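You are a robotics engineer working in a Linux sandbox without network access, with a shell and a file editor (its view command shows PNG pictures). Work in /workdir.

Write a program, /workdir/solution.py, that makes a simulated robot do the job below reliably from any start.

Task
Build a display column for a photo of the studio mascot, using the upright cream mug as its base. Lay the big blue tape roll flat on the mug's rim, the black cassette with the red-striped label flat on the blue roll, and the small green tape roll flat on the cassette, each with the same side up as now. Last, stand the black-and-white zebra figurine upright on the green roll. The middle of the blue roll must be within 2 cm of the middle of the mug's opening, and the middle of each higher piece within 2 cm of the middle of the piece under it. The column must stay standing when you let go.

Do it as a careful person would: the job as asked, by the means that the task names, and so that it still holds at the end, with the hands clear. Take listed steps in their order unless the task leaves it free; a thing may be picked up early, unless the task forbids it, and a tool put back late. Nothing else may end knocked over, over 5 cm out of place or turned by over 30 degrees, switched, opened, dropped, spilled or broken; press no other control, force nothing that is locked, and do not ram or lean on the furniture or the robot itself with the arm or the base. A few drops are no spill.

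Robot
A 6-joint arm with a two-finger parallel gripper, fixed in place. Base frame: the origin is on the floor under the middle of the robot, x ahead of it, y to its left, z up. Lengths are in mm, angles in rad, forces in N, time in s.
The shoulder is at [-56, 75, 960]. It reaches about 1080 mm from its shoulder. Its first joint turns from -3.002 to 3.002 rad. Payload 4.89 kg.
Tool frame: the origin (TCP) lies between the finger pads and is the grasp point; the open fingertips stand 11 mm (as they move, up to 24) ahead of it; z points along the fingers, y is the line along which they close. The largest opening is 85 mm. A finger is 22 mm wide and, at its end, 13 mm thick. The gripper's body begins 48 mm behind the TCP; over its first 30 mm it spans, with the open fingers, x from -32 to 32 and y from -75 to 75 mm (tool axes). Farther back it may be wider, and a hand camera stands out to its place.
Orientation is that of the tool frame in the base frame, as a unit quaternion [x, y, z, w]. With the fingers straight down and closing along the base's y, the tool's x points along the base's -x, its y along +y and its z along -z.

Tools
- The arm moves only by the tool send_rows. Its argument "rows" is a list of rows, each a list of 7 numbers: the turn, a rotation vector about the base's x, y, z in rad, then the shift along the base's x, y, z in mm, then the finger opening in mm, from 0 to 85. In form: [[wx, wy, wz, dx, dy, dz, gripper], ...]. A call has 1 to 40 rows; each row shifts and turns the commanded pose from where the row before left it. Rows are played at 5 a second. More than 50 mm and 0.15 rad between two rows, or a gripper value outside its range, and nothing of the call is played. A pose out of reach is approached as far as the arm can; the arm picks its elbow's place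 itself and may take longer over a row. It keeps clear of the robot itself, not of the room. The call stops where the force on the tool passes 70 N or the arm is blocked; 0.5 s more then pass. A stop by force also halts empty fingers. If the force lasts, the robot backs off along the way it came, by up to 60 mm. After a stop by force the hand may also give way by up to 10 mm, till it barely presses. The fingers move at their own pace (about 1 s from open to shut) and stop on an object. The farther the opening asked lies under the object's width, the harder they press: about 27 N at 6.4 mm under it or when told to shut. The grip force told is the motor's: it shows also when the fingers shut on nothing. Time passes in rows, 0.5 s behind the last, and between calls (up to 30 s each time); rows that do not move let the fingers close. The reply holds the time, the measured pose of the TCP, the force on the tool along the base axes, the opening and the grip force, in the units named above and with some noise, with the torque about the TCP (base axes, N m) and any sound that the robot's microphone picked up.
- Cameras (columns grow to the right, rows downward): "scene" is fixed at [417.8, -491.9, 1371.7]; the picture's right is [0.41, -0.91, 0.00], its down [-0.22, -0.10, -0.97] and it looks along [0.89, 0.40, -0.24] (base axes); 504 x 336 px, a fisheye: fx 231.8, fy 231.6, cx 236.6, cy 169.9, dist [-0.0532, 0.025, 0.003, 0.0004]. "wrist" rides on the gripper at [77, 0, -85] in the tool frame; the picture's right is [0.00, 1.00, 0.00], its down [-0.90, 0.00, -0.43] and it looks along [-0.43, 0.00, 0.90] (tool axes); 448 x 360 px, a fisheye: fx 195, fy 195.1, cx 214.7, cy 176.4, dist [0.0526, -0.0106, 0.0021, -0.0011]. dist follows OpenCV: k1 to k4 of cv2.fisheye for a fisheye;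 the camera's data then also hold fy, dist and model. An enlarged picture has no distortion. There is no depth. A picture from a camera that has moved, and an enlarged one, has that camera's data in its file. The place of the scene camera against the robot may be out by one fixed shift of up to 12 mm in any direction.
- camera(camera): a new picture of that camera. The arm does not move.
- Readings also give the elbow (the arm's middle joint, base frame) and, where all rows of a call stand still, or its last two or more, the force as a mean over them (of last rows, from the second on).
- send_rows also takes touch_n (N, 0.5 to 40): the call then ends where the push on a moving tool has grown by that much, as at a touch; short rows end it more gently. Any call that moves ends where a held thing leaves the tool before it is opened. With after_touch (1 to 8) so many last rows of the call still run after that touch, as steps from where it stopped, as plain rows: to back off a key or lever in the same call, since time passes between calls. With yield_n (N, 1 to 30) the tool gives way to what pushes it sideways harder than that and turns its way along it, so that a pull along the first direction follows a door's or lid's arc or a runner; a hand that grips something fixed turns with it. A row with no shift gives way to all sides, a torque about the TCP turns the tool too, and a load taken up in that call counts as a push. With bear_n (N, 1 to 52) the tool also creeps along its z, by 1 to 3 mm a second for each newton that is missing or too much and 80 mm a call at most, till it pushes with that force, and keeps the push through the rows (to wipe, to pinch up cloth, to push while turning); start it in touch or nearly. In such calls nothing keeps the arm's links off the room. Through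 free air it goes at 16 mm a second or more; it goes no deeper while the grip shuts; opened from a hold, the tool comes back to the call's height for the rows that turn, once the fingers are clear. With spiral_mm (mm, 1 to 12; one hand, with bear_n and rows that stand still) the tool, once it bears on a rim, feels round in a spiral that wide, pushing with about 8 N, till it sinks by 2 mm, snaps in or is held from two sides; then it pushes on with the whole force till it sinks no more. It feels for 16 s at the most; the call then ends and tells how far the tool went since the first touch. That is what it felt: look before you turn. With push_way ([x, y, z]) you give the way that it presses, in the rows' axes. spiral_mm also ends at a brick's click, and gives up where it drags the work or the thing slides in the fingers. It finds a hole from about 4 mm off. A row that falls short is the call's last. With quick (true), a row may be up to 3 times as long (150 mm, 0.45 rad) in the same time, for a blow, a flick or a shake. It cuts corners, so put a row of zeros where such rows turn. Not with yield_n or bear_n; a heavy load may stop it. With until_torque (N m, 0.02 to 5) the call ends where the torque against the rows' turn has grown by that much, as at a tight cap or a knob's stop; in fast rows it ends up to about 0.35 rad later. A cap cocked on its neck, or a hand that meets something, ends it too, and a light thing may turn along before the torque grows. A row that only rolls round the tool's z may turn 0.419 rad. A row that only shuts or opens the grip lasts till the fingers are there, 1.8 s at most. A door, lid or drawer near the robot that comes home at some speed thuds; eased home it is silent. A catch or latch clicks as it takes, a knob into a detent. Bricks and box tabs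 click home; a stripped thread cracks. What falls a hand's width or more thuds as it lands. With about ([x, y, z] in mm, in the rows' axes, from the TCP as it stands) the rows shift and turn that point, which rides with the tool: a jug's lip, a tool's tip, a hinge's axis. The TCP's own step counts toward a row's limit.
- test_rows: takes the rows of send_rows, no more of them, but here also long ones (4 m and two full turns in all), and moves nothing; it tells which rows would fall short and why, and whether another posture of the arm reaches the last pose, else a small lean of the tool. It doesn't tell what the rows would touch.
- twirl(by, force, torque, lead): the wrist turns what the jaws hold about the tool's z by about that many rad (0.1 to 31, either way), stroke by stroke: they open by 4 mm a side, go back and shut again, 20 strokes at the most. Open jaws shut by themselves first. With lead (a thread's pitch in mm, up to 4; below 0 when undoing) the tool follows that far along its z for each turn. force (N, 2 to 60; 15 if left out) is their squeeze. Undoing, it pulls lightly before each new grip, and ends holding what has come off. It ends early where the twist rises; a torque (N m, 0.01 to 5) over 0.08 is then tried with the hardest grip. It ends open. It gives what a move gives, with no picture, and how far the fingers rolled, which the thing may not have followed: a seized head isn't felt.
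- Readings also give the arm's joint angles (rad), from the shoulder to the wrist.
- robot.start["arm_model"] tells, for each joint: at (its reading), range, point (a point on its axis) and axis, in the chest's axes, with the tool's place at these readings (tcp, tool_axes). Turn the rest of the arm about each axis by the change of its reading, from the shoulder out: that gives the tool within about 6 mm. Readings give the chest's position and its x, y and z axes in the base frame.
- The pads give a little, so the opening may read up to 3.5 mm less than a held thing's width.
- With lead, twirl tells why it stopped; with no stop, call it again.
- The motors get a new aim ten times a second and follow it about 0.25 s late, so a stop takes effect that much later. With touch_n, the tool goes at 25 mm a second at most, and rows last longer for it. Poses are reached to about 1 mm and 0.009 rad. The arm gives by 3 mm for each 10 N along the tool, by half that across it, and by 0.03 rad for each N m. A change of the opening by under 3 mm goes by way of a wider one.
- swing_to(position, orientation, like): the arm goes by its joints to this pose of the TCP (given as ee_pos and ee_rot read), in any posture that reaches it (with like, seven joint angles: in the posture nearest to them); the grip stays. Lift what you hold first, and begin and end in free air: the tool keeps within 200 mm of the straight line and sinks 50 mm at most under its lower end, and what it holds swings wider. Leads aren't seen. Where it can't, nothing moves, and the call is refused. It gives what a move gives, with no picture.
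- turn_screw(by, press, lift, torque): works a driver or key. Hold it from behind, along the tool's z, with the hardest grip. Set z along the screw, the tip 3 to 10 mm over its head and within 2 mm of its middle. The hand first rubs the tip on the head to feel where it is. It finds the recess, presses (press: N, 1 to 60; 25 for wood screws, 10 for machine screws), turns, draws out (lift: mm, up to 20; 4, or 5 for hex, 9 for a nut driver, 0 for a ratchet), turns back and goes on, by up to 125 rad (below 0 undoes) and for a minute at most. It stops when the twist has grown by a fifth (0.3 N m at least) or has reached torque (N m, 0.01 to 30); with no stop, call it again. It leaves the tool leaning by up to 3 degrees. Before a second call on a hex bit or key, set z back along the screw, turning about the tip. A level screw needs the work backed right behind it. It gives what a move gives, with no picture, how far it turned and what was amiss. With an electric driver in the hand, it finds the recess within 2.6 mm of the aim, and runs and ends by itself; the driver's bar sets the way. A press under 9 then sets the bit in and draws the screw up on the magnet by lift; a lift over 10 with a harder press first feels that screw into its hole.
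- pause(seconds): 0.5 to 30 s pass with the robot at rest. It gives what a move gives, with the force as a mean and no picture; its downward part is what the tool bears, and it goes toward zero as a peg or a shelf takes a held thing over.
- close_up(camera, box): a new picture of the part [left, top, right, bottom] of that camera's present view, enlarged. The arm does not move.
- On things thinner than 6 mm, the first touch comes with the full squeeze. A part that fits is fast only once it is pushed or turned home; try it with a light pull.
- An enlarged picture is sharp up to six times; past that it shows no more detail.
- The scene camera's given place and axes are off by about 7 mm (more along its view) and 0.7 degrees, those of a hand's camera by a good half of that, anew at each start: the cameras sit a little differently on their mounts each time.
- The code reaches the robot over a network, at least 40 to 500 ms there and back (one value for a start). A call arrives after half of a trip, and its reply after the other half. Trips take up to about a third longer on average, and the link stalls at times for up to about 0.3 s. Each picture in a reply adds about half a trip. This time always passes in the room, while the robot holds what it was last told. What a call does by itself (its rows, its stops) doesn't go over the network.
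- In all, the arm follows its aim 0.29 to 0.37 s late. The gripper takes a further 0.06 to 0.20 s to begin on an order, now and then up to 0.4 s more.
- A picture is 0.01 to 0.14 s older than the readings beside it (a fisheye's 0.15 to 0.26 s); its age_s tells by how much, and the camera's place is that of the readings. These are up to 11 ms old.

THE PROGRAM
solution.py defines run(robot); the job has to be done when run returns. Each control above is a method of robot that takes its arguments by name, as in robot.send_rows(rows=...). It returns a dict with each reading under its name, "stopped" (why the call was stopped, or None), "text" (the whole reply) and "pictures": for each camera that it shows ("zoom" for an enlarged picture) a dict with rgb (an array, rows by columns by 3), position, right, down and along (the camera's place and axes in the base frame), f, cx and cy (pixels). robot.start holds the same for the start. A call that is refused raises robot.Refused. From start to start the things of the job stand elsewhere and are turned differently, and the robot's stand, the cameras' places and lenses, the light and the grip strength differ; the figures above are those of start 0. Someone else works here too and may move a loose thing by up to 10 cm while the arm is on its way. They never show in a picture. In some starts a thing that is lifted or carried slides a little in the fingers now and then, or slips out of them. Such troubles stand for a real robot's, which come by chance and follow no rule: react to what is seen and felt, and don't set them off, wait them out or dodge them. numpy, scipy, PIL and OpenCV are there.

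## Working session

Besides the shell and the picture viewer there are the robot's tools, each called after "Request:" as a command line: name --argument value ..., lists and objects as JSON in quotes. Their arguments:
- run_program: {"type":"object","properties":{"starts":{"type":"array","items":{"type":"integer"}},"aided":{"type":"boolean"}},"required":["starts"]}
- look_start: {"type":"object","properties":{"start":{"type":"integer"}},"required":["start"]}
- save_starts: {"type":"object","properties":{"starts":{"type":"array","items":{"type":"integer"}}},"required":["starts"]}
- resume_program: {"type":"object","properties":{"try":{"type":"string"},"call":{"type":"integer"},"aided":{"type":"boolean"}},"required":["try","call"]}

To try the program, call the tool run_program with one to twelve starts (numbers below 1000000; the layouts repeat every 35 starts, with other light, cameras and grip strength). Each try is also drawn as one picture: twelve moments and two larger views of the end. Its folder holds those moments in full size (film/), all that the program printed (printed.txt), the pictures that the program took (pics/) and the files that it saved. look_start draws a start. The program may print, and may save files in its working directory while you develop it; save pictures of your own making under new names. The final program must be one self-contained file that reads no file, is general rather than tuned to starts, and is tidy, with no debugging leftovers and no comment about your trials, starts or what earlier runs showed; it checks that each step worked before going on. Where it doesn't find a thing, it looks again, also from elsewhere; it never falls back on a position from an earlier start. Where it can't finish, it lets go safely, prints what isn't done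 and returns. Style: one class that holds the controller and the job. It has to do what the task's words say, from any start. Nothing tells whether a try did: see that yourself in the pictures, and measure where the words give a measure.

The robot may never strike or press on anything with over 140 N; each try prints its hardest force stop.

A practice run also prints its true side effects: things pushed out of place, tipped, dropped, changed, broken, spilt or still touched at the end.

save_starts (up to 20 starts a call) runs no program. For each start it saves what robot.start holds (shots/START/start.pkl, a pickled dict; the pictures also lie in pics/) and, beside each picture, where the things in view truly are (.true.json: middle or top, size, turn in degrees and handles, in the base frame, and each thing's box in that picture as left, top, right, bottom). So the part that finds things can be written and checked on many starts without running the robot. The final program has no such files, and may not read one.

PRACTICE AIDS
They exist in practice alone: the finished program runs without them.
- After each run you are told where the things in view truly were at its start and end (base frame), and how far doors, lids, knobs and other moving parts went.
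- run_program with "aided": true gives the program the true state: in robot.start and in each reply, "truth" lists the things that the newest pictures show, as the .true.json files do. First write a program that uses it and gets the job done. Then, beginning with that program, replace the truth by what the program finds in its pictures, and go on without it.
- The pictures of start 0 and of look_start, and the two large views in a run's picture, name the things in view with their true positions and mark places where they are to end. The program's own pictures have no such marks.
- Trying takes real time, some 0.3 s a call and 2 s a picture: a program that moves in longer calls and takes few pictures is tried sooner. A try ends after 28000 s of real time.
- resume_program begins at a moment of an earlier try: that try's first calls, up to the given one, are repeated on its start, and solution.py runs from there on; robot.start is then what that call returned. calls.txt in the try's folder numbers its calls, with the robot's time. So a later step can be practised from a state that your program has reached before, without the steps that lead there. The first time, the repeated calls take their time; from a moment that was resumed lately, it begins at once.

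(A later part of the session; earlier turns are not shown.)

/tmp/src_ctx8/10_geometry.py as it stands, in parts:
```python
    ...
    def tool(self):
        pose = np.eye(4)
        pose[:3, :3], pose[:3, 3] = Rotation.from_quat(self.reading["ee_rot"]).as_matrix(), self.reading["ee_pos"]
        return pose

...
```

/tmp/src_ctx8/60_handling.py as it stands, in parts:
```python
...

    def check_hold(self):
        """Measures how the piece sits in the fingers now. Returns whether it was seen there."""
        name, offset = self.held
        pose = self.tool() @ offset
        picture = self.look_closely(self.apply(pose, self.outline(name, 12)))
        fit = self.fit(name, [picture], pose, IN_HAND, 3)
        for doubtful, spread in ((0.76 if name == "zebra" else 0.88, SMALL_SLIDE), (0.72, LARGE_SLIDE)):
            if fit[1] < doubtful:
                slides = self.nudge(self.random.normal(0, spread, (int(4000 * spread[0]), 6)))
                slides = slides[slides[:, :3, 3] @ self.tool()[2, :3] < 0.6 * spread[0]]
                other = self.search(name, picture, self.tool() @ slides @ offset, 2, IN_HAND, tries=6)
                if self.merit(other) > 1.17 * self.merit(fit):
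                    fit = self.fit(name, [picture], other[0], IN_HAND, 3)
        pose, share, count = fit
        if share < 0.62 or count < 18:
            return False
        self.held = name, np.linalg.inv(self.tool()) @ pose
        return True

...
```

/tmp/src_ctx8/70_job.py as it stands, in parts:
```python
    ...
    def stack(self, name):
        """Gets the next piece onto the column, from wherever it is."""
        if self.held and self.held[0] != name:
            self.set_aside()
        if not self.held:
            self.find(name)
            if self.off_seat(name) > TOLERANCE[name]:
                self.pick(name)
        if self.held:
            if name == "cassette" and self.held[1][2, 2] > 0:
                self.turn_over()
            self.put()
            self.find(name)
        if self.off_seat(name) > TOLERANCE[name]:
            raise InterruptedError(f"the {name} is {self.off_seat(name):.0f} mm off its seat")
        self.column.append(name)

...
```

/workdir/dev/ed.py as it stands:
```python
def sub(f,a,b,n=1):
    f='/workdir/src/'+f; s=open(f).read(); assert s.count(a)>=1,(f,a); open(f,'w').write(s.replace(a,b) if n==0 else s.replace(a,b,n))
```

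View /tmp/o.png

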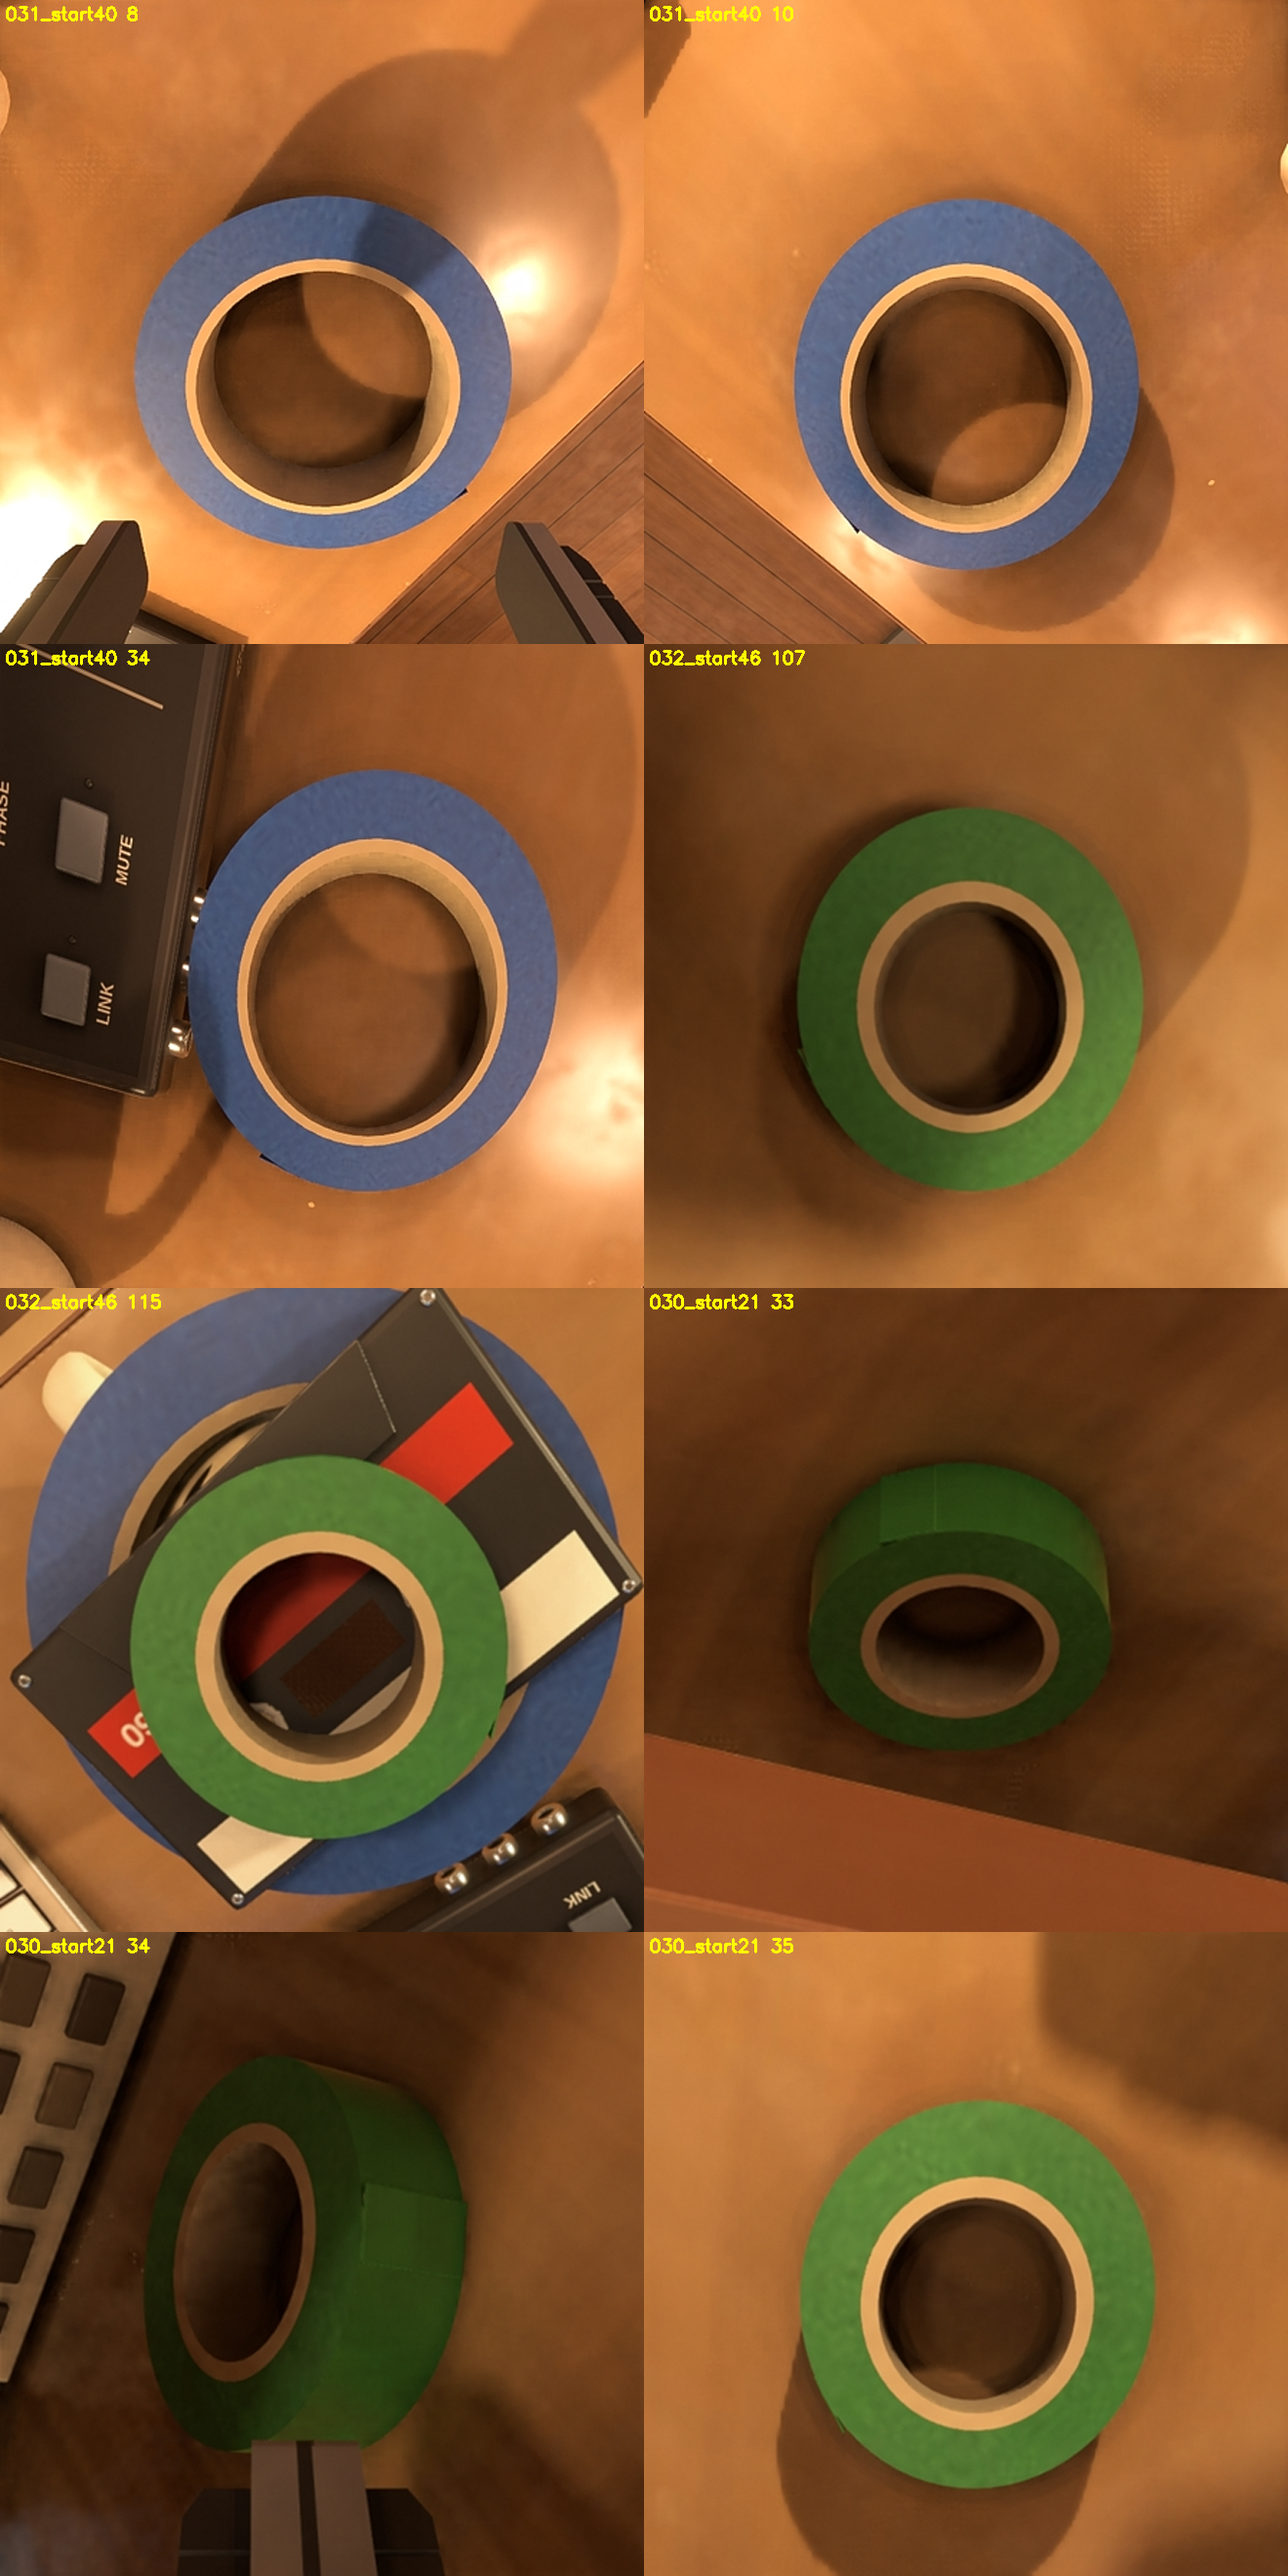

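```bash
cd /workdir/dev; python3 - <<'E'
from ed import sub
sub('60_handling.py','''        """Measures how the piece sits in the fingers now. Returns whether it was seen there."""
        name, offset = self.held
        pose = self.tool() @ offset
''','''        """Measures how the piece sits in the fingers now. Returns whether it is known."""
        name, offset = self.held
        if name == "cassette" and self.holds_upturned():
            return True  # its plain side mirrors the desk, and shows no edges to measure
        pose = self.tool() @ offset
''')
sub('60_handling.py','''    def check_hold(self):''','''    def holds_upturned(self):
        """Whether the hand has come at the held piece from its underside."""
        return self.held[0] != "zebra" and self.held[1][2, 2] > 0

    def check_hold(self):''')
sub('70_job.py','if name == "cassette" and self.held[1][2, 2] > 0:','if self.holds_upturned():')
E
python3 build.py x_log.py
```

```text
(no output)
```

Request:
run_program --starts '[47,48,49,50,51,52,53,54,55,56,57,58]' --aided true

```text
start 47: the program ran to its end; ended at 582 s after 214 calls; force stops 0; side effects: none; picture: runs/033_start47/film.png
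truly, at the start (base frame, mm): masking tape middle [553.0, -699.0, 812.0], turned 125.0 degrees; mug middle [361.0, -597.0, 847.0], turned 124.0 degrees; cassette middle [665.0, -563.0, 804.0], turned 180.0 degrees; insulating tape middle [557.0, -851.0, 809.0], turned -21.0 degrees; zebra figurine middle [-215.0, -834.0, 1056.0], turned 158.0 degrees; ctrl key middle [211.0, -590.0, 807.0], slid to -0.0 (shut 0.0, open 2.0); fn key middle [187.0, -589.0, 807.0], slid to -0.0 (shut 0.0, open 2.0); shift key middle [201.0, -608.0, 809.0], slid to -0.0 (shut 0.0, open 2.0); piano a 2 key middle [333.0, -542.0, 730.0], turned to -0.0 degrees (shut 0.0, open 3.0); piano g 2 key middle [358.0, -542.0, 730.0], turned to -0.0 degrees (shut 0.0, open 3.0); caps key middle [205.0, -626.0, 810.0], slid to -0.0 (shut 0.0, open 2.0); piano b 2 key middle [310.0, -541.0, 730.0], turned to -0.0 degrees (shut 0.0, open 3.0); piano f 2 key middle [381.0, -541.0, 730.0], turned to -0.0 degrees (shut 0.0, open 3.0); alt key middle [164.0, -589.0, 807.0], slid to -0.0 (shut 0.0, open 2.0); piano c 3 key middle [287.0, -542.0, 730.0], turned to -0.0 degrees (shut 0.0, open 3.0); piano e 2 key middle [404.0, -542.0, 730.0], turned to -0.0 degrees (shut 0.0, open 3.0)
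truly, at the end (base frame, mm): masking tape middle [370.0, -612.0, 907.0], turned 93.0 degrees; mug middle [361.0, -597.0, 847.0], turned 124.0 degrees; cassette middle [370.0, -612.0, 924.0], turned 160.0 degrees; insulating tape middle [370.0, -611.0, 938.0], turned -38.0 degrees; zebra figurine middle [373.0, -609.0, 991.0], turned -169.0 degrees
truly, parts that move: ctrl key slides from 0 (shut) to 2 (open) mm: -0 at the start, -0 to -0 on the way, -0 at the end; fn key slides from 0 (shut) to 2 (open) mm: -0 at the start, -0 to -0 on the way, -0 at the end; shift key slides from 0 (shut) to 2 (open) mm: -0 at the start, -0 to -0 on the way, -0 at the end; piano a 2 key turns from 0 (shut) to 3 (open) degrees: -0 at the start, -0 to -0 on the way, -0 at the end; piano g 2 key turns from 0 (shut) to 3 (open) degrees: -0 at the start, -0 to -0 on the way, -0 at the end; caps key slides from 0 (shut) to 2 (open) mm: -0 at the start, -0 to -0 on the way, -0 at the end; piano b 2 key turns from 0 (shut) to 3 (open) degrees: -0 at the start, -0 to -0 on the way, -0 at the end; piano f 2 key turns from 0 (shut) to 3 (open) degrees: -0 at the start, -0 to -0 on the way, -0 at the end
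Trying again: the zebra was not between the fingers.
Trying again: the zebra was not between the fingers.
The column stands.

start 48: the program ran to its end; ended at 320 s after 124 calls; force stops 0; side effects: none; picture: runs/033_start48/film.png
truly, at the start (base frame, mm): masking tape middle [604.0, -216.0, 812.0], turned -1.0 degrees; mug middle [483.0, -504.0, 847.0], turned -86.0 degrees; cassette middle [457.0, -222.0, 804.0], turned -90.0 degrees; insulating tape middle [752.0, -133.0, 809.0], turned -177.0 degrees; zebra figurine middle [734.0, -1065.0, 1056.0], turned -112.0 degrees; ctrl key middle [490.0, -639.0, 807.0], slid to -0.0 (shut 0.0, open 2.0); fn key middle [489.0, -663.0, 807.0], slid to -0.0 (shut 0.0, open 2.0); shift key middle [508.0, -649.0, 809.0], slid to -0.0 (shut 0.0, open 2.0); caps key middle [526.0, -645.0, 810.0], slid to -0.0 (shut 0.0, open 2.0); alt key middle [489.0, -686.0, 807.0], slid to -0.0 (shut 0.0, open 2.0); piano a 2 key middle [442.0, -517.0, 730.0], turned to -0.0 degrees (shut 0.0, open 3.0); piano g 2 key middle [442.0, -492.0, 730.0], turned to -0.0 degrees (shut 0.0, open 3.0); piano b 2 key middle [441.0, -540.0, 730.0], turned to -0.0 degrees (shut 0.0, open 3.0); piano f 2 key middle [441.0, -469.0, 730.0], turned to -0.0 degrees (shut 0.0, open 3.0); tab key middle [544.0, -643.0, 812.0], slid to -0.0 (shut 0.0, open 2.0); piano c 3 key middle [442.0, -563.0, 730.0], turned to -0.0 degrees (shut 0.0, open 3.0)
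truly, at the end (base frame, mm): masking tape middle [482.0, -486.0, 907.0], turned -33.0 degrees; mug middle [483.0, -504.0, 847.0], turned -86.0 degrees; cassette middle [482.0, -486.0, 924.0], turned -100.0 degrees; insulating tape middle [482.0, -488.0, 938.0], turned 159.0 degrees; zebra figurine middle [734.0, -1065.0, 1056.0], turned -112.0 degrees; jack adapter middle [692.0, -67.0, 1000.0], turned -58.0 degrees; jack adapter middle [705.0, -87.0, 1000.0], turned -65.0 degrees; jack adapter middle [714.0, -100.0, 1000.0], turned -60.0 degrees; passive speaker middle [854.0, -121.0, 1411.0], turned -64.0 degrees
truly, parts that move: ctrl key slides from 0 (shut) to 2 (open) mm: -0 at the start, -0 to -0 on the way, -0 at the end; fn key slides from 0 (shut) to 2 (open) mm: -0 at the start, -0 to -0 on the way, -0 at the end; shift key slides from 0 (shut) to 2 (open) mm: -0 at the start, -0 to -0 on the way, -0 at the end; caps key slides from 0 (shut) to 2 (open) mm: -0 at the start, -0 to -0 on the way, -0 at the end; alt key slides from 0 (shut) to 2 (open) mm: -0 at the start, -0 to -0 on the way, -0 at the end; piano a 2 key turns from 0 (shut) to 3 (open) degrees: -0 at the start, -0 to -0 on the way, -0 at the end; piano g 2 key turns from 0 (shut) to 3 (open) degrees: -0 at the start, -0 to -0 on the way, -0 at the end; piano b 2 key turns from 0 (shut) to 3 (open) degrees: -0 at the start, -0 to -0 on the way, -0 at the end
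Stopped: the zebra is out of the arm's reach, 1267 mm from the shoulder.
Not done: zebra not on the column.

start 49: the program ran to its end; ended at 299 s after 124 calls; force stops 0; side effects: tape tipped; tape on the floor; tape was dropped, not set down; picture: runs/033_start49/film.png
truly, at the start (base frame, mm): masking tape middle [730.0, 16.0, 812.0], turned 145.0 degrees; mug middle [628.0, -115.0, 847.0], turned 122.0 degrees; cassette middle [824.0, 121.0, 804.0], turned -135.0 degrees; insulating tape middle [907.0, -4.0, 809.0], turned 102.0 degrees; zebra figurine middle [402.0, -706.0, 1056.0], turned -157.0 degrees
truly, at the end (base frame, mm): masking tape middle [618.0, -184.0, 907.0], turned 122.0 degrees; mug middle [607.0, -169.0, 847.0], turned 121.0 degrees; cassette middle [687.0, 261.0, 32.0], turned -101.0 degrees; insulating tape middle [907.0, -4.0, 809.0], turned 102.0 degrees; zebra figurine middle [402.0, -706.0, 1056.0], turned -157.0 degrees
truly, parts that move: interface level dial turns from 0 (shut) to 270 (open) degrees: 130 at the start, 130 to 130 on the way, 130 at the end; piano c 2 key turns from 0 (shut) to 3 (open) degrees: -0 at the start, -0 to -0 on the way, -0 at the end; interface link button slides from 0 (shut) to 2 (open) mm: -0 at the start, -0 to -0 on the way, -0 at the end; recorder record button slides from 0 (shut) to 2 (open) mm: -0 at the start, -0 to -0 on the way, -0 at the end; interface cut button slides from 0 (shut) to 2 (open) mm: -0 at the start, -0 to -0 on the way, -0 at the end; interface 48v button slides from 0 (shut) to 2 (open) mm: -0 at the start, -0 to -0 on the way, -0 at the end; recorder play button slides from 0 (shut) to 2 (open) mm: -0 at the start, -0 to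 -0 on the way, -0 at the end; interface mute button slides from 0 (shut) to 2 (open) mm: -0 at the start, -0 to -0 on the way, -0 at the end
Trying again: the cassette slipped out of the fingers.
Stopped: the cassette was not found.
Not done: cassette, green roll, zebra not on the column.

start 50: the program ran to its end; ended at 386 s after 166 calls; force stops 0; side effects: none; picture: runs/033_start50/film.png
truly, at the start (base frame, mm): masking tape middle [469.0, 152.0, 812.0], turned 19.0 degrees; mug middle [511.0, -20.0, 847.0], turned 62.0 degrees; cassette middle [585.0, 264.0, 804.0], turned -90.0 degrees; insulating tape middle [707.0, 228.0, 809.0], turned -111.0 degrees; zebra figurine middle [733.0, -565.0, 1056.0], turned -112.0 degrees; wooden shim middle [745.0, -65.0, 973.0], turned -104.0 degrees; leather pick pouch middle [805.0, -52.0, 982.0], turned -172.0 degrees; interface level dial middle [638.0, -81.0, 846.0], turned to 130.0 degrees (shut 0.0, open 270.0); tab key middle [544.0, -143.0, 812.0], slid to -0.0 (shut 0.0, open 2.0); esc key middle [580.0, -142.0, 815.0], slid to -0.0 (shut 0.0, open 2.0); caps key middle [526.0, -145.0, 810.0], slid to -0.0 (shut 0.0, open 2.0); ctrl key middle [490.0, -139.0, 807.0], slid to -0.0 (shut 0.0, open 2.0); shift key middle [508.0, -149.0, 809.0], slid to -0.0 (shut 0.0, open 2.0); grey backup drive middle [825.0, -195.0, 986.0], turned -100.0 degrees; audio interface middle [681.0, -38.0, 830.0], turned -91.0 degrees; fn key middle [489.0, -163.0, 807.0], slid to -0.0 (shut 0.0, open 2.0)
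truly, at the end (base frame, mm): masking tape middle [504.0, -37.0, 907.0], turned -13.0 degrees; mug middle [511.0, -20.0, 847.0], turned 62.0 degrees; cassette middle [504.0, -38.0, 924.0], turned -120.0 degrees; insulating tape middle [504.0, -38.0, 938.0], turned -135.0 degrees; zebra figurine middle [504.0, -31.0, 991.0], turned -90.0 degrees; wooden shim middle [745.0, -65.0, 973.0], turned -104.0 degrees
truly, parts that move: interface level dial turns from 0 (shut) to 270 (open) degrees: 130 at the start, 130 to 130 on the way, 130 at the end; tab key slides from 0 (shut) to 2 (open) mm: -0 at the start, -0 to -0 on the way, -0 at the end; esc key slides from 0 (shut) to 2 (open) mm: -0 at the start, -0 to -0 on the way, -0 at the end; caps key slides from 0 (shut) to 2 (open) mm: -0 at the start, -0 to -0 on the way, -0 at the end; ctrl key slides from 0 (shut) to 2 (open) mm: -0 at the start, -0 to -0 on the way, -0 at the end; shift key slides from 0 (shut) to 2 (open) mm: -0 at the start, -0 to -0 on the way, -0 at the end; fn key slides from 0 (shut) to 2 (open) mm: -0 at the start, -0 to -0 on the way, -0 at the end; piano c 2 key turns from 0 (shut) to 3 (open) degrees: -0 at the start, -0 to -0 on the way, -0 at the end
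The column stands.

start 51: the program ran to its end; ended at 276 s after 141 calls; force stops 0; side effects: none; picture: runs/033_start51/film.png
truly, at the start (base frame, mm): masking tape middle [670.0, -54.0, 812.0], turned 120.0 degrees; mug middle [580.0, -208.0, 847.0], turned 130.0 degrees; cassette middle [754.0, 48.0, 804.0], turned -135.0 degrees; insulating tape middle [829.0, -150.0, 809.0], turned -5.0 degrees; zebra figurine middle [367.0, -742.0, 1056.0], turned -157.0 degrees
truly, at the end (base frame, mm): masking tape middle [591.0, -222.0, 907.0], turned 100.0 degrees; mug middle [580.0, -208.0, 847.0], turned 130.0 degrees; cassette middle [591.0, -223.0, 924.0], turned -130.0 degrees; insulating tape middle [591.0, -222.0, 938.0], turned -29.0 degrees; zebra figurine middle [594.0, -215.0, 991.0], turned -118.0 degrees
truly, parts that move: recorder record button slides from 0 (shut) to 2 (open) mm: -0 at the start, -0 to -0 on the way, -0 at the end; recorder play button slides from 0 (shut) to 2 (open) mm: -0 at the start, -0 to -0 on the way, -0 at the end; recorder check button slides from 0 (shut) to 2 (open) mm: -0 at the start, -0 to -0 on the way, -0 at the end; interface level dial turns from 0 (shut) to 270 (open) degrees: 130 at the start, 130 to 130 on the way, 130 at the end; recorder new button slides from 0 (shut) to 2 (open) mm: -0 at the start, -0 to -0 on the way, -0 at the end; interface link button slides from 0 (shut) to 2 (open) mm: -0 at the start, -0 to -0 on the way, -0 at the end; interface cut button slides from 0 (shut) to 2 (open) mm: -0 at the start, -0 to -0 on the way, -0 at the end; interface 48v button slides from 0 (shut) to 2 (open) mm: -0 at the start, -0 to -0 on the way, -0 at the end
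The column stands.

start 52: the program ran to its end; ended at 397 s after 187 calls; force stops 0; side effects: none; picture: runs/033_start52/film.png
truly, at the start (base frame, mm): masking tape middle [288.0, -709.0, 812.0], turned 96.0 degrees; mug middle [68.0, -649.0, 847.0], turned 70.0 degrees; cassette middle [338.0, -581.0, 804.0], turned 180.0 degrees; insulating tape middle [253.0, -904.0, 809.0], turned -17.0 degrees
truly, at the end (base frame, mm): masking tape middle [61.0, -667.0, 907.0], turned 82.0 degrees; mug middle [68.0, -649.0, 847.0], turned 70.0 degrees; cassette middle [62.0, -666.0, 924.0], turned 170.0 degrees; insulating tape middle [61.0, -666.0, 938.0], turned -28.0 degrees; zebra figurine middle [68.0, -670.0, 991.0], turned 159.0 degrees
truly, parts that move: piano c 2 key turns from 0 (shut) to 3 (open) degrees: -0 at the start, -0 to -0 on the way, -0 at the end; piano d 2 key turns from 0 (shut) to 3 (open) degrees: -0 at the start, -0 to -0 on the way, -0 at the end; interface level dial turns from 0 (shut) to 270 (open) degrees: 130 at the start, 130 to 130 on the way, 130 at the end; interface link button slides from 0 (shut) to 2 (open) mm: -0 at the start, -0 to -0 on the way, -0 at the end; interface cut button slides from 0 (shut) to 2 (open) mm: -0 at the start, -0 to -0 on the way, -0 at the end; interface 48v button slides from 0 (shut) to 2 (open) mm: -0 at the start, -0 to -0 on the way, -0 at the end; interface mute button slides from 0 (shut) to 2 (open) mm: -0 at the start, -0 to -0 on the way, -0 at the end; interface phase button slides from 0 (shut) to 2 (open) mm: -0 at the start, -0 to -0 on the way, -0 at the end
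Trying again: the cassette slipped out of the fingers.
The column stands.

start 53: the program ran to its end; ended at 353 s after 153 calls; force stops 0; side effects: none; picture: runs/033_start53/film.png
truly, at the start (base frame, mm): masking tape middle [778.0, -56.0, 812.0], turned -135.0 degrees; mug middle [669.0, -159.0, 847.0], turned 111.0 degrees; cassette middle [902.0, -1.0, 804.0], turned -135.0 degrees; insulating tape middle [889.0, -225.0, 809.0], turned -148.0 degrees; zebra figurine middle [437.0, -741.0, 1056.0], turned -157.0 degrees; left key middle [369.0, -455.0, 807.0], slid to -0.0 (shut 0.0, open 2.0); ctrl key middle [392.0, -433.0, 807.0], slid to -0.0 (shut 0.0, open 2.0); down key middle [355.0, -468.0, 807.0], slid to -0.0 (shut 0.0, open 2.0); menu key middle [414.0, -412.0, 807.0], slid to -0.0 (shut 0.0, open 2.0); shift key middle [407.0, -444.0, 809.0], slid to -0.0 (shut 0.0, open 2.0); up key middle [368.0, -481.0, 809.0], slid to -0.0 (shut 0.0, open 2.0); slash key middle [428.0, -424.0, 809.0], slid to -0.0 (shut 0.0, open 2.0); alt key middle [431.0, -396.0, 807.0], slid to -0.0 (shut 0.0, open 2.0); pad 0 key middle [318.0, -503.0, 807.0], slid to -0.0 (shut 0.0, open 2.0); return key middle [416.0, -461.0, 810.0], slid to -0.0 (shut 0.0, open 2.0); quote key middle [434.0, -443.0, 810.0], slid to -0.0 (shut 0.0, open 2.0)
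truly, at the end (base frame, mm): masking tape middle [676.0, -176.0, 907.0], turned -144.0 degrees; mug middle [669.0, -159.0, 847.0], turned 111.0 degrees; cassette middle [676.0, -176.0, 924.0], turned -120.0 degrees; insulating tape middle [675.0, -176.0, 938.0], turned -147.0 degrees; zebra figurine middle [675.0, -168.0, 991.0], turned -101.0 degrees
truly, parts that move: left key slides from 0 (shut) to 2 (open) mm: -0 at the start, -0 to -0 on the way, -0 at the end; ctrl key slides from 0 (shut) to 2 (open) mm: -0 at the start, -0 to -0 on the way, -0 at the end; down key slides from 0 (shut) to 2 (open) mm: -0 at the start, -0 to -0 on the way, -0 at the end; menu key slides from 0 (shut) to 2 (open) mm: -0 at the start, -0 to -0 on the way, -0 at the end; shift key slides from 0 (shut) to 2 (open) mm: -0 at the start, -0 to -0 on the way, -0 at the end; up key slides from 0 (shut) to 2 (open) mm: -0 at the start, -0 to -0 on the way, -0 at the end; slash key slides from 0 (shut) to 2 (open) mm: -0 at the start, -0 to -0 on the way, -0 at the end; alt key slides from 0 (shut) to 2 (open) mm: -0 at the start, -0 to -0 on the way, -0 at the end
The column stands.

start 54: the program ran to its end; ended at 365 s after 166 calls; force stops 0; side effects: none; picture: runs/033_start54/film.png
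truly, at the start (base frame, mm): masking tape middle [689.0, -6.0, 812.0], turned -16.0 degrees; mug middle [624.0, -183.0, 847.0], turned 121.0 degrees; cassette middle [613.0, 144.0, 804.0], turned -90.0 degrees; insulating tape middle [931.0, 1.0, 809.0], turned 174.0 degrees; zebra figurine middle [884.0, -715.0, 1056.0], turned -112.0 degrees; wooden shim middle [895.0, -215.0, 973.0], turned -104.0 degrees; interface level dial middle [788.0, -231.0, 846.0], turned to 130.0 degrees (shut 0.0, open 270.0); wooden wedge middle [951.0, 69.0, 1006.0], turned -130.0 degrees; leather pick pouch middle [955.0, -202.0, 982.0], turned -172.0 degrees; pocket tuner middle [911.0, 176.0, 1013.0], turned -59.0 degrees; audio interface middle [831.0, -187.0, 830.0], turned -91.0 degrees; ctrl key middle [640.0, -289.0, 807.0], slid to -0.0 (shut 0.0, open 2.0); tick key middle [712.0, -289.0, 814.0], slid to -0.0 (shut 0.0, open 2.0); tab key middle [694.0, -293.0, 812.0], slid to -0.0 (shut 0.0, open 2.0); caps key middle [676.0, -295.0, 810.0], slid to -0.0 (shut 0.0, open 2.0); shift key middle [658.0, -299.0, 809.0], slid to -0.0 (shut 0.0, open 2.0)
truly, at the end (base frame, mm): masking tape middle [632.0, -198.0, 907.0], turned -37.0 degrees; mug middle [624.0, -183.0, 847.0], turned 121.0 degrees; cassette middle [633.0, -198.0, 924.0], turned -129.0 degrees; insulating tape middle [633.0, -197.0, 938.0], turned 144.0 degrees; zebra figurine middle [642.0, -195.0, 991.0], turned -153.0 degrees
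truly, parts that move: interface level dial turns from 0 (shut) to 270 (open) degrees: 130 at the start, 130 to 130 on the way, 130 at the end; ctrl key slides from 0 (shut) to 2 (open) mm: -0 at the start, -0 to -0 on the way, -0 at the end; tick key slides from 0 (shut) to 2 (open) mm: -0 at the start, -0 to -0 on the way, -0 at the end; tab key slides from 0 (shut) to 2 (open) mm: -0 at the start, -0 to -0 on the way, -0 at the end; caps key slides from 0 (shut) to 2 (open) mm: -0 at the start, -0 to -0 on the way, -0 at the end; shift key slides from 0 (shut) to 2 (open) mm: -0 at the start, -0 to -0 on the way, -0 at the end; recorder record button slides from 0 (shut) to 2 (open) mm: -0 at the start, -0 to -0 on the way, -0 at the end; recorder play button slides from 0 (shut) to 2 (open) mm: -0 at the start, -0 to -0 on the way, -0 at the end
solution.py:1573: RuntimeWarning: invalid value encountered in arccos
  if _m=='pick': _say(spy,' held',b.reading['opening'],'tilt',r1(np.degrees(np.arccos(-b.tool()[2,2]))),r1(b.joints()))
The column stands.

start 55: the program ran to its end; ended at 326 s after 159 calls; force stops 0; side effects: none; picture: runs/033_start55/film.png
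truly, at the start (base frame, mm): masking tape middle [723.0, 2.0, 812.0], turned -155.0 degrees; mug middle [628.0, -136.0, 847.0], turned 45.0 degrees; cassette middle [897.0, 1.0, 804.0], turned -135.0 degrees; insulating tape middle [870.0, 138.0, 809.0], turned 89.0 degrees; zebra figurine middle [402.0, -706.0, 1056.0], turned -157.0 degrees
truly, at the end (base frame, mm): masking tape middle [615.0, -149.0, 907.0], turned -155.0 degrees; mug middle [628.0, -136.0, 847.0], turned 45.0 degrees; cassette middle [615.0, -150.0, 924.0], turned -150.0 degrees; insulating tape middle [615.0, -150.0, 938.0], turned 65.0 degrees; zebra figurine middle [619.0, -142.0, 991.0], turned -120.0 degrees
truly, parts that move: interface 48v button slides from 0 (shut) to 2 (open) mm: -0 at the start, -0 to -0 on the way, -0 at the end; interface mute button slides from 0 (shut) to 2 (open) mm: -0 at the start, -0 to -0 on the way, -0 at the end; interface phase button slides from 0 (shut) to 2 (open) mm: -0 at the start, -0 to -0 on the way, -0 at the end; interface pad button slides from 0 (shut) to 2 (open) mm: -0 at the start, -0 to -0 on the way, -0 at the end; interface level dial turns from 0 (shut) to 270 (open) degrees: 130 at the start, 130 to 130 on the way, 130 at the end; interface input button slides from 0 (shut) to 2 (open) mm: -0 at the start, -0 to -0 on the way, -0 at the end; interface link button slides from 0 (shut) to 2 (open) mm: -0 at the start, -0 to -0 on the way, -0 at the end; interface cut button slides from 0 (shut) to 2 (open) mm: -0 at the start, -0 to -0 on the way, -0 at the end
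The column stands.

start 56: the program ran to its end; ended at 623 s after 256 calls; force stops 0; side effects: zebra tipped; zebra on the floor; zebra was dropped, not set down; picture: runs/033_start56/film.png
truly, at the start (base frame, mm): masking tape middle [495.0, -155.0, 812.0], turned 80.0 degrees; mug middle [511.0, -299.0, 847.0], turned 179.0 degrees; cassette middle [588.0, -7.0, 804.0], turned -90.0 degrees; insulating tape middle [793.0, -122.0, 809.0], turned -42.0 degrees; zebra figurine middle [733.0, -865.0, 1056.0], turned -112.0 degrees; jack adapter middle [692.0, 133.0, 1000.0], turned -58.0 degrees; jack adapter middle [705.0, 113.0, 1000.0], turned -65.0 degrees; jack adapter middle [714.0, 100.0, 1000.0], turned -60.0 degrees; recorder power button middle [606.0, 164.0, 875.0], slid to -0.0 (shut 0.0, open 2.0); recorder new button middle [610.0, 146.0, 875.0], slid to -0.0 (shut 0.0, open 2.0); recorder check button middle [614.0, 128.0, 875.0], slid to -0.0 (shut 0.0, open 2.0); recorder play button middle [618.0, 110.0, 875.0], slid to -0.0 (shut 0.0, open 2.0); recorder record button middle [622.0, 92.0, 875.0], slid to -0.0 (shut 0.0, open 2.0); pocket tuner middle [761.0, 26.0, 1013.0], turned -59.0 degrees; portable recorder middle [638.0, 133.0, 848.0], turned -78.0 degrees; concrete block middle [843.0, 69.0, 1018.0], turned -62.0 degrees
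truly, at the end (base frame, mm): masking tape middle [528.0, -300.0, 907.0], turned 67.0 degrees; mug middle [511.0, -299.0, 847.0], turned 179.0 degrees; cassette middle [528.0, -301.0, 924.0], turned -130.0 degrees; insulating tape middle [525.0, -301.0, 938.0], turned -66.0 degrees; zebra figurine middle [223.0, 68.0, 61.0], turned 130.0 degrees; jack adapter middle [692.0, 133.0, 1000.0], turned -58.0 degrees; jack adapter middle [705.0, 113.0, 1000.0], turned -65.0 degrees; jack adapter middle [714.0, 100.0, 1000.0], turned -60.0 degrees; passive speaker middle [854.0, 79.0, 1411.0], turned -64.0 degrees; pocket tuner middle [761.0, 26.0, 1013.0], turned -59.0 degrees
truly, parts that move: recorder power button slides from 0 (shut) to 2 (open) mm: -0 at the start, -0 to -0 on the way, -0 at the end; recorder new button slides from 0 (shut) to 2 (open) mm: -0 at the start, -0 to -0 on the way, -0 at the end; recorder check button slides from 0 (shut) to 2 (open) mm: -0 at the start, -0 to -0 on the way, -0 at the end; recorder play button slides from 0 (shut) to 2 (open) mm: -0 at the start, -0 to -0 on the way, -0 at the end; recorder record button slides from 0 (shut) to 2 (open) mm: -0 at the start, -0 to -0 on the way, -0 at the end; interface link button slides from 0 (shut) to 2 (open) mm: -0 at the start, -0 to -0 on the way, -0 at the end; interface cut button slides from 0 (shut) to 2 (open) mm: -0 at the start, -0 to -0 on the way, -0 at the end; interface 48v button slides from 0 (shut) to 2 (open) mm: -0 at the start, -0 to -0 on the way, -0 at the end
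Stopped: the zebra was not found.
Not done: zebra not on the column.

start 57: the program ran to its end; ended at 400 s after 152 calls; force stops 0; side effects: none; picture: runs/033_start57/film.png
truly, at the start (base frame, mm): masking tape middle [287.0, -496.0, 812.0], turned 44.0 degrees; mug middle [101.0, -752.0, 847.0], turned -175.0 degrees; cassette middle [287.0, -703.0, 804.0], turned -135.0 degrees; insulating tape middle [423.0, -806.0, 809.0], turned -16.0 degrees; zebra figurine middle [-164.0, -1343.0, 1056.0], turned -157.0 degrees; recorder power button middle [474.0, -525.0, 875.0], slid to -0.0 (shut 0.0, open 2.0); recorder new button middle [464.0, -540.0, 875.0], slid to -0.0 (shut 0.0, open 2.0); recorder check button middle [454.0, -556.0, 875.0], slid to -0.0 (shut 0.0, open 2.0); jack adapter middle [513.0, -607.0, 1000.0], turned -103.0 degrees; recorder play button middle [444.0, -571.0, 875.0], slid to -0.0 (shut 0.0, open 2.0); recorder record button middle [434.0, -587.0, 875.0], slid to -0.0 (shut 0.0, open 2.0); jack adapter middle [508.0, -631.0, 1000.0], turned -110.0 degrees; portable recorder middle [475.0, -569.0, 848.0], turned -123.0 degrees; jack adapter middle [505.0, -646.0, 1000.0], turned -105.0 degrees
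truly, at the end (base frame, mm): masking tape middle [119.0, -751.0, 907.0], turned 15.0 degrees; mug middle [101.0, -752.0, 847.0], turned -175.0 degrees; cassette middle [119.0, -752.0, 924.0], turned -150.0 degrees; insulating tape middle [119.0, -752.0, 938.0], turned -36.0 degrees; zebra figurine middle [-164.0, -1343.0, 1056.0], turned -157.0 degrees
truly, parts that move: recorder power button slides from 0 (shut) to 2 (open) mm: -0 at the start, -0 to -0 on the way, -0 at the end; recorder new button slides from 0 (shut) to 2 (open) mm: -0 at the start, -0 to -0 on the way, -0 at the end; recorder check button slides from 0 (shut) to 2 (open) mm: -0 at the start, -0 to -0 on the way, -0 at the end; recorder play button slides from 0 (shut) to 2 (open) mm: -0 at the start, -0 to -0 on the way, -0 at the end; recorder record button slides from 0 (shut) to 2 (open) mm: -0 at the start, -0 to -0 on the way, -0 at the end; piano c 2 key turns from 0 (shut) to 3 (open) degrees: -0 at the start, -0 to -0 on the way, -0 at the end; piano d 2 key turns from 0 (shut) to 3 (open) degrees: -0 at the start, -0 to -0 on the way, -0 at the end; interface level dial turns from 0 (shut) to 270 (open) degrees: 130 at the start, 130 to 130 on the way, 130 at the end
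Trying again: the green roll slipped out of the fingers.
Stopped: the zebra is out of the arm's reach, 1365 mm from the shoulder.
Not done: zebra not on the column.

start 58: the program ran to its end; ended at 459 s after 200 calls; force stops 0; side effects: none; picture: runs/033_start58/film.png
truly, at the start (base frame, mm): masking tape middle [544.0, 201.0, 812.0], turned 111.0 degrees; mug middle [689.0, 277.0, 847.0], turned 97.0 degrees; cassette middle [520.0, 458.0, 804.0], turned -90.0 degrees; insulating tape middle [811.0, 435.0, 809.0], turned 22.0 degrees; zebra figurine middle [783.0, -415.0, 1056.0], turned -112.0 degrees; wooden shim middle [795.0, 85.0, 973.0], turned -104.0 degrees; interface level dial middle [688.0, 69.0, 846.0], turned to 130.0 degrees (shut 0.0, open 270.0); interface mute button middle [675.0, 135.0, 836.0], slid to -0.0 (shut 0.0, open 2.0); interface phase button middle [705.0, 135.0, 842.0], slid to -0.0 (shut 0.0, open 2.0); interface link button middle [675.0, 171.0, 836.0], slid to -0.0 (shut 0.0, open 2.0); interface cut button middle [706.0, 171.0, 842.0], slid to -0.0 (shut 0.0, open 2.0); interface pad button middle [735.0, 134.0, 848.0], slid to -0.0 (shut 0.0, open 2.0); leather pick pouch middle [855.0, 98.0, 982.0], turned -172.0 degrees; interface 48v button middle [736.0, 170.0, 848.0], slid to -0.0 (shut 0.0, open 2.0); controller trim a knob middle [694.0, -37.0, 869.0], turned to 135.0 degrees (shut 0.0, open 270.0); audio interface middle [731.0, 112.0, 830.0], turned -91.0 degrees
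truly, at the end (base frame, mm): masking tape middle [692.0, 259.0, 907.0], turned 75.0 degrees; mug middle [689.0, 277.0, 847.0], turned 97.0 degrees; cassette middle [692.0, 258.0, 924.0], turned -180.0 degrees; insulating tape middle [692.0, 259.0, 938.0], turned 65.0 degrees; zebra figurine middle [692.0, 265.0, 991.0], turned -91.0 degrees
truly, parts that move: interface level dial turns from 0 (shut) to 270 (open) degrees: 130 at the start, 130 to 130 on the way, 130 at the end; interface mute button slides from 0 (shut) to 2 (open) mm: -0 at the start, -0 to -0 on the way, -0 at the end; interface phase button slides from 0 (shut) to 2 (open) mm: -0 at the start, -0 to -0 on the way, -0 at the end; interface link button slides from 0 (shut) to 2 (open) mm: -0 at the start, -0 to -0 on the way, -0 at the end; interface cut button slides from 0 (shut) to 2 (open) mm: -0 at the start, -0 to -0 on the way, -0 at the end; interface pad button slides from 0 (shut) to 2 (open) mm: -0 at the start, -0 to -0 on the way, -0 at the end; interface 48v button slides from 0 (shut) to 2 (open) mm: -0 at the start, -0 to -0 on the way, -0 at the end; controller trim a knob turns from 0 (shut) to 270 (open) degrees: 135 at the start, 135 to 135 on the way, 135 at the end
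solution.py:1573: RuntimeWarning: invalid value encountered in arccos
  if _m=='pick': _say(spy,' held',b.reading['opening'],'tilt',r1(np.degrees(np.arccos(-b.tool()[2,2]))),r1(b.joints()))
Trying again: the zebra was not between the fingers.
The column stands.
```

```bash
cd /workdir/dev; sed -i 's/np.arccos(-b.tool()\[2,2\])/np.arccos(min(1,-b.tool()[2,2]))/' x_log.py; grep -n "stack zebra" ../runs/033_start56/trace.txt; awk '/stack zebra/{f=1} f' ../runs/033_start56/trace.txt | cut -c1-150 | head -60; awk '/stack cassette/{f=1} f' ../runs/033_start49/trace.txt | cut -c1-190 | head -18
```

```text
99:137 331 stack zebra
137 331 stack zebra
137 331 survey
141 340   #51 zebra 0.95 132 err [-0.5, 0.8, 0.0] tilt 0.0/0
141 340 locate zebra
143 343   #52 zebra 0.98 136 err [0.2, 0.6, 0.0] tilt 0.0/0
143 343 pick zebra
146 348   #53 zebra 0.93 112 err [0.6, 0.0, 0.0] tilt 0.0/0
149 354   #54 zebra 0.91 59 err [1.0, 0.9, 0.0] tilt 0.0/0
155 365   #55 zebra 0.45 37 err [-0.4, 6.8, 28.9] tilt 7.0/27
155 365   #55 zebra 0.56 49 err [-1.1, 9.7, 25.5] tilt 15.3/27
155 365   #55 zebra 0.49 43 err [-0.8, 9.0, 25.8] tilt 15.1/27
155 365   #55 zebra 0.79 70 err [-3.5, 21.3, 15.9] tilt 28.3/27
155 365   #55 zebra 0.84 75 err [-1.2, 19.7, 16.4] tilt 28.6/27
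155 365  held 43.6 tilt 71.7 [-1.1, 1.2, 0.4, 2.9, 1.3, -0.1]
155 365 put
156 365   #56 zebra 0.86 79 err [-0.3, 19.4, 16.3] tilt 28.3/27
156 365 hover
158 383 column_stayed
159 383   #57 green roll 0.32 13 err [-0.7, -0.1, 0.0] tilt 0.0/0
160 383   #58 cassette 0.75 12 err [10.9, 13.4, 0.0] tilt 0.0/0
161 383   #59 zebra 0.87 73 err [3.9, 1.4, 7.1] tilt 5.4/6
161 383 lower
165 392   touch [516.7, -318.7, 975.3] [0.3, -0.2, 0.6] [-0.01, 0.0, -0.04]
166 392   #60 zebra 0.83 69 err [1.1, 2.5, 1.5] tilt 1.2/1
168 396  ok [0.2, 0.4, -0.1] 57.9
169 400 locate zebra
170 410 !! send_rows None [539.7, -281.4, 1128.0] 57.9 [-0.4, -0.2, 0.6] ['heard: thud, thud']
171 410   #61 zebra 0.21 27 err [333.3, -381.3, 920.0] tilt 0.0/93
175 419   #64 zebra 0.23 19 err [315.2, -374.0, 920.0] tilt 0.0/93
179 426   #67 zebra 0.19 24 err [317.2, -388.6, 920.0] tilt 0.0/93
181 426 examine zebra
187 442   #72 zebra 0.2 33 err [321.7, -403.1, 886.4] tilt 48.2/93
187 442 survey
229 528 rummage zebra
237 556 examine zebra
243 571   #109 zebra 0.03 10 err [261.2, 99.1, 790.4] tilt 46.0/93
243 571 examine zebra
249 591   #112 zebra 0.03 8 err [187.8, -27.6, 789.5] tilt 46.7/93
249 591 examine zebra
255 612   #115 zebra 0.11 26 err [337.0, 72.9, 791.3] tilt 50.8/93
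255 612 stand_clear
256 623 end cpu 163
55 130 stack cassette
55 130 locate cassette
57 135   #26 cassette 0.98 121 err [-0.7, 0.2, 0.0] tilt 0.0/0
57 135 pick cassette
60 143   #27 cassette 1.0 124 err [-0.8, -0.0, 0.0] tilt 0.0/0
63 149   #28 cassette 0.95 118 err [-0.5, -0.2, 0.0] tilt 0.0/0
68 159   #29 cassette 0.95 106 err [-0.6, 0.0, 0.1] tilt 0.4/0
68 159  held 64.2 tilt 0.5 [-0.0, 0.8, 1.2, 1.9, 1.6, 2.3]
68 159 put
69 159   #30 cassette 0.96 107 err [-0.6, 0.0, -0.1] tilt 0.4/0
69 159 hover
70 162 !! send_rows stopped in row 6: the held thing left the tool; the commanded pose is now the measured one [823.2, 120.6, 967.3] 25.1 [-0.6, 0.0, -0.6] []
70 162 locate cassette
72 165   #31 cassette 0.0 0 err [141.5, -154.0, 800.0] tilt 0.0/90
72 165   #31 cassette 0.02 1 err [147.7, -154.2, 808.7] tilt 180.0/90
72 165   #31 cassette 0.02 1 err [147.8, -154.4, 808.7] tilt 180.0/90
75 172   #33 cassette 0.19 23 err [115.9, -120.3, 800.0] tilt 0.0/90
75 172   #33 cassette 0.0 0 err [147.5, -148.0, 808.7] tilt 180.0/90
```

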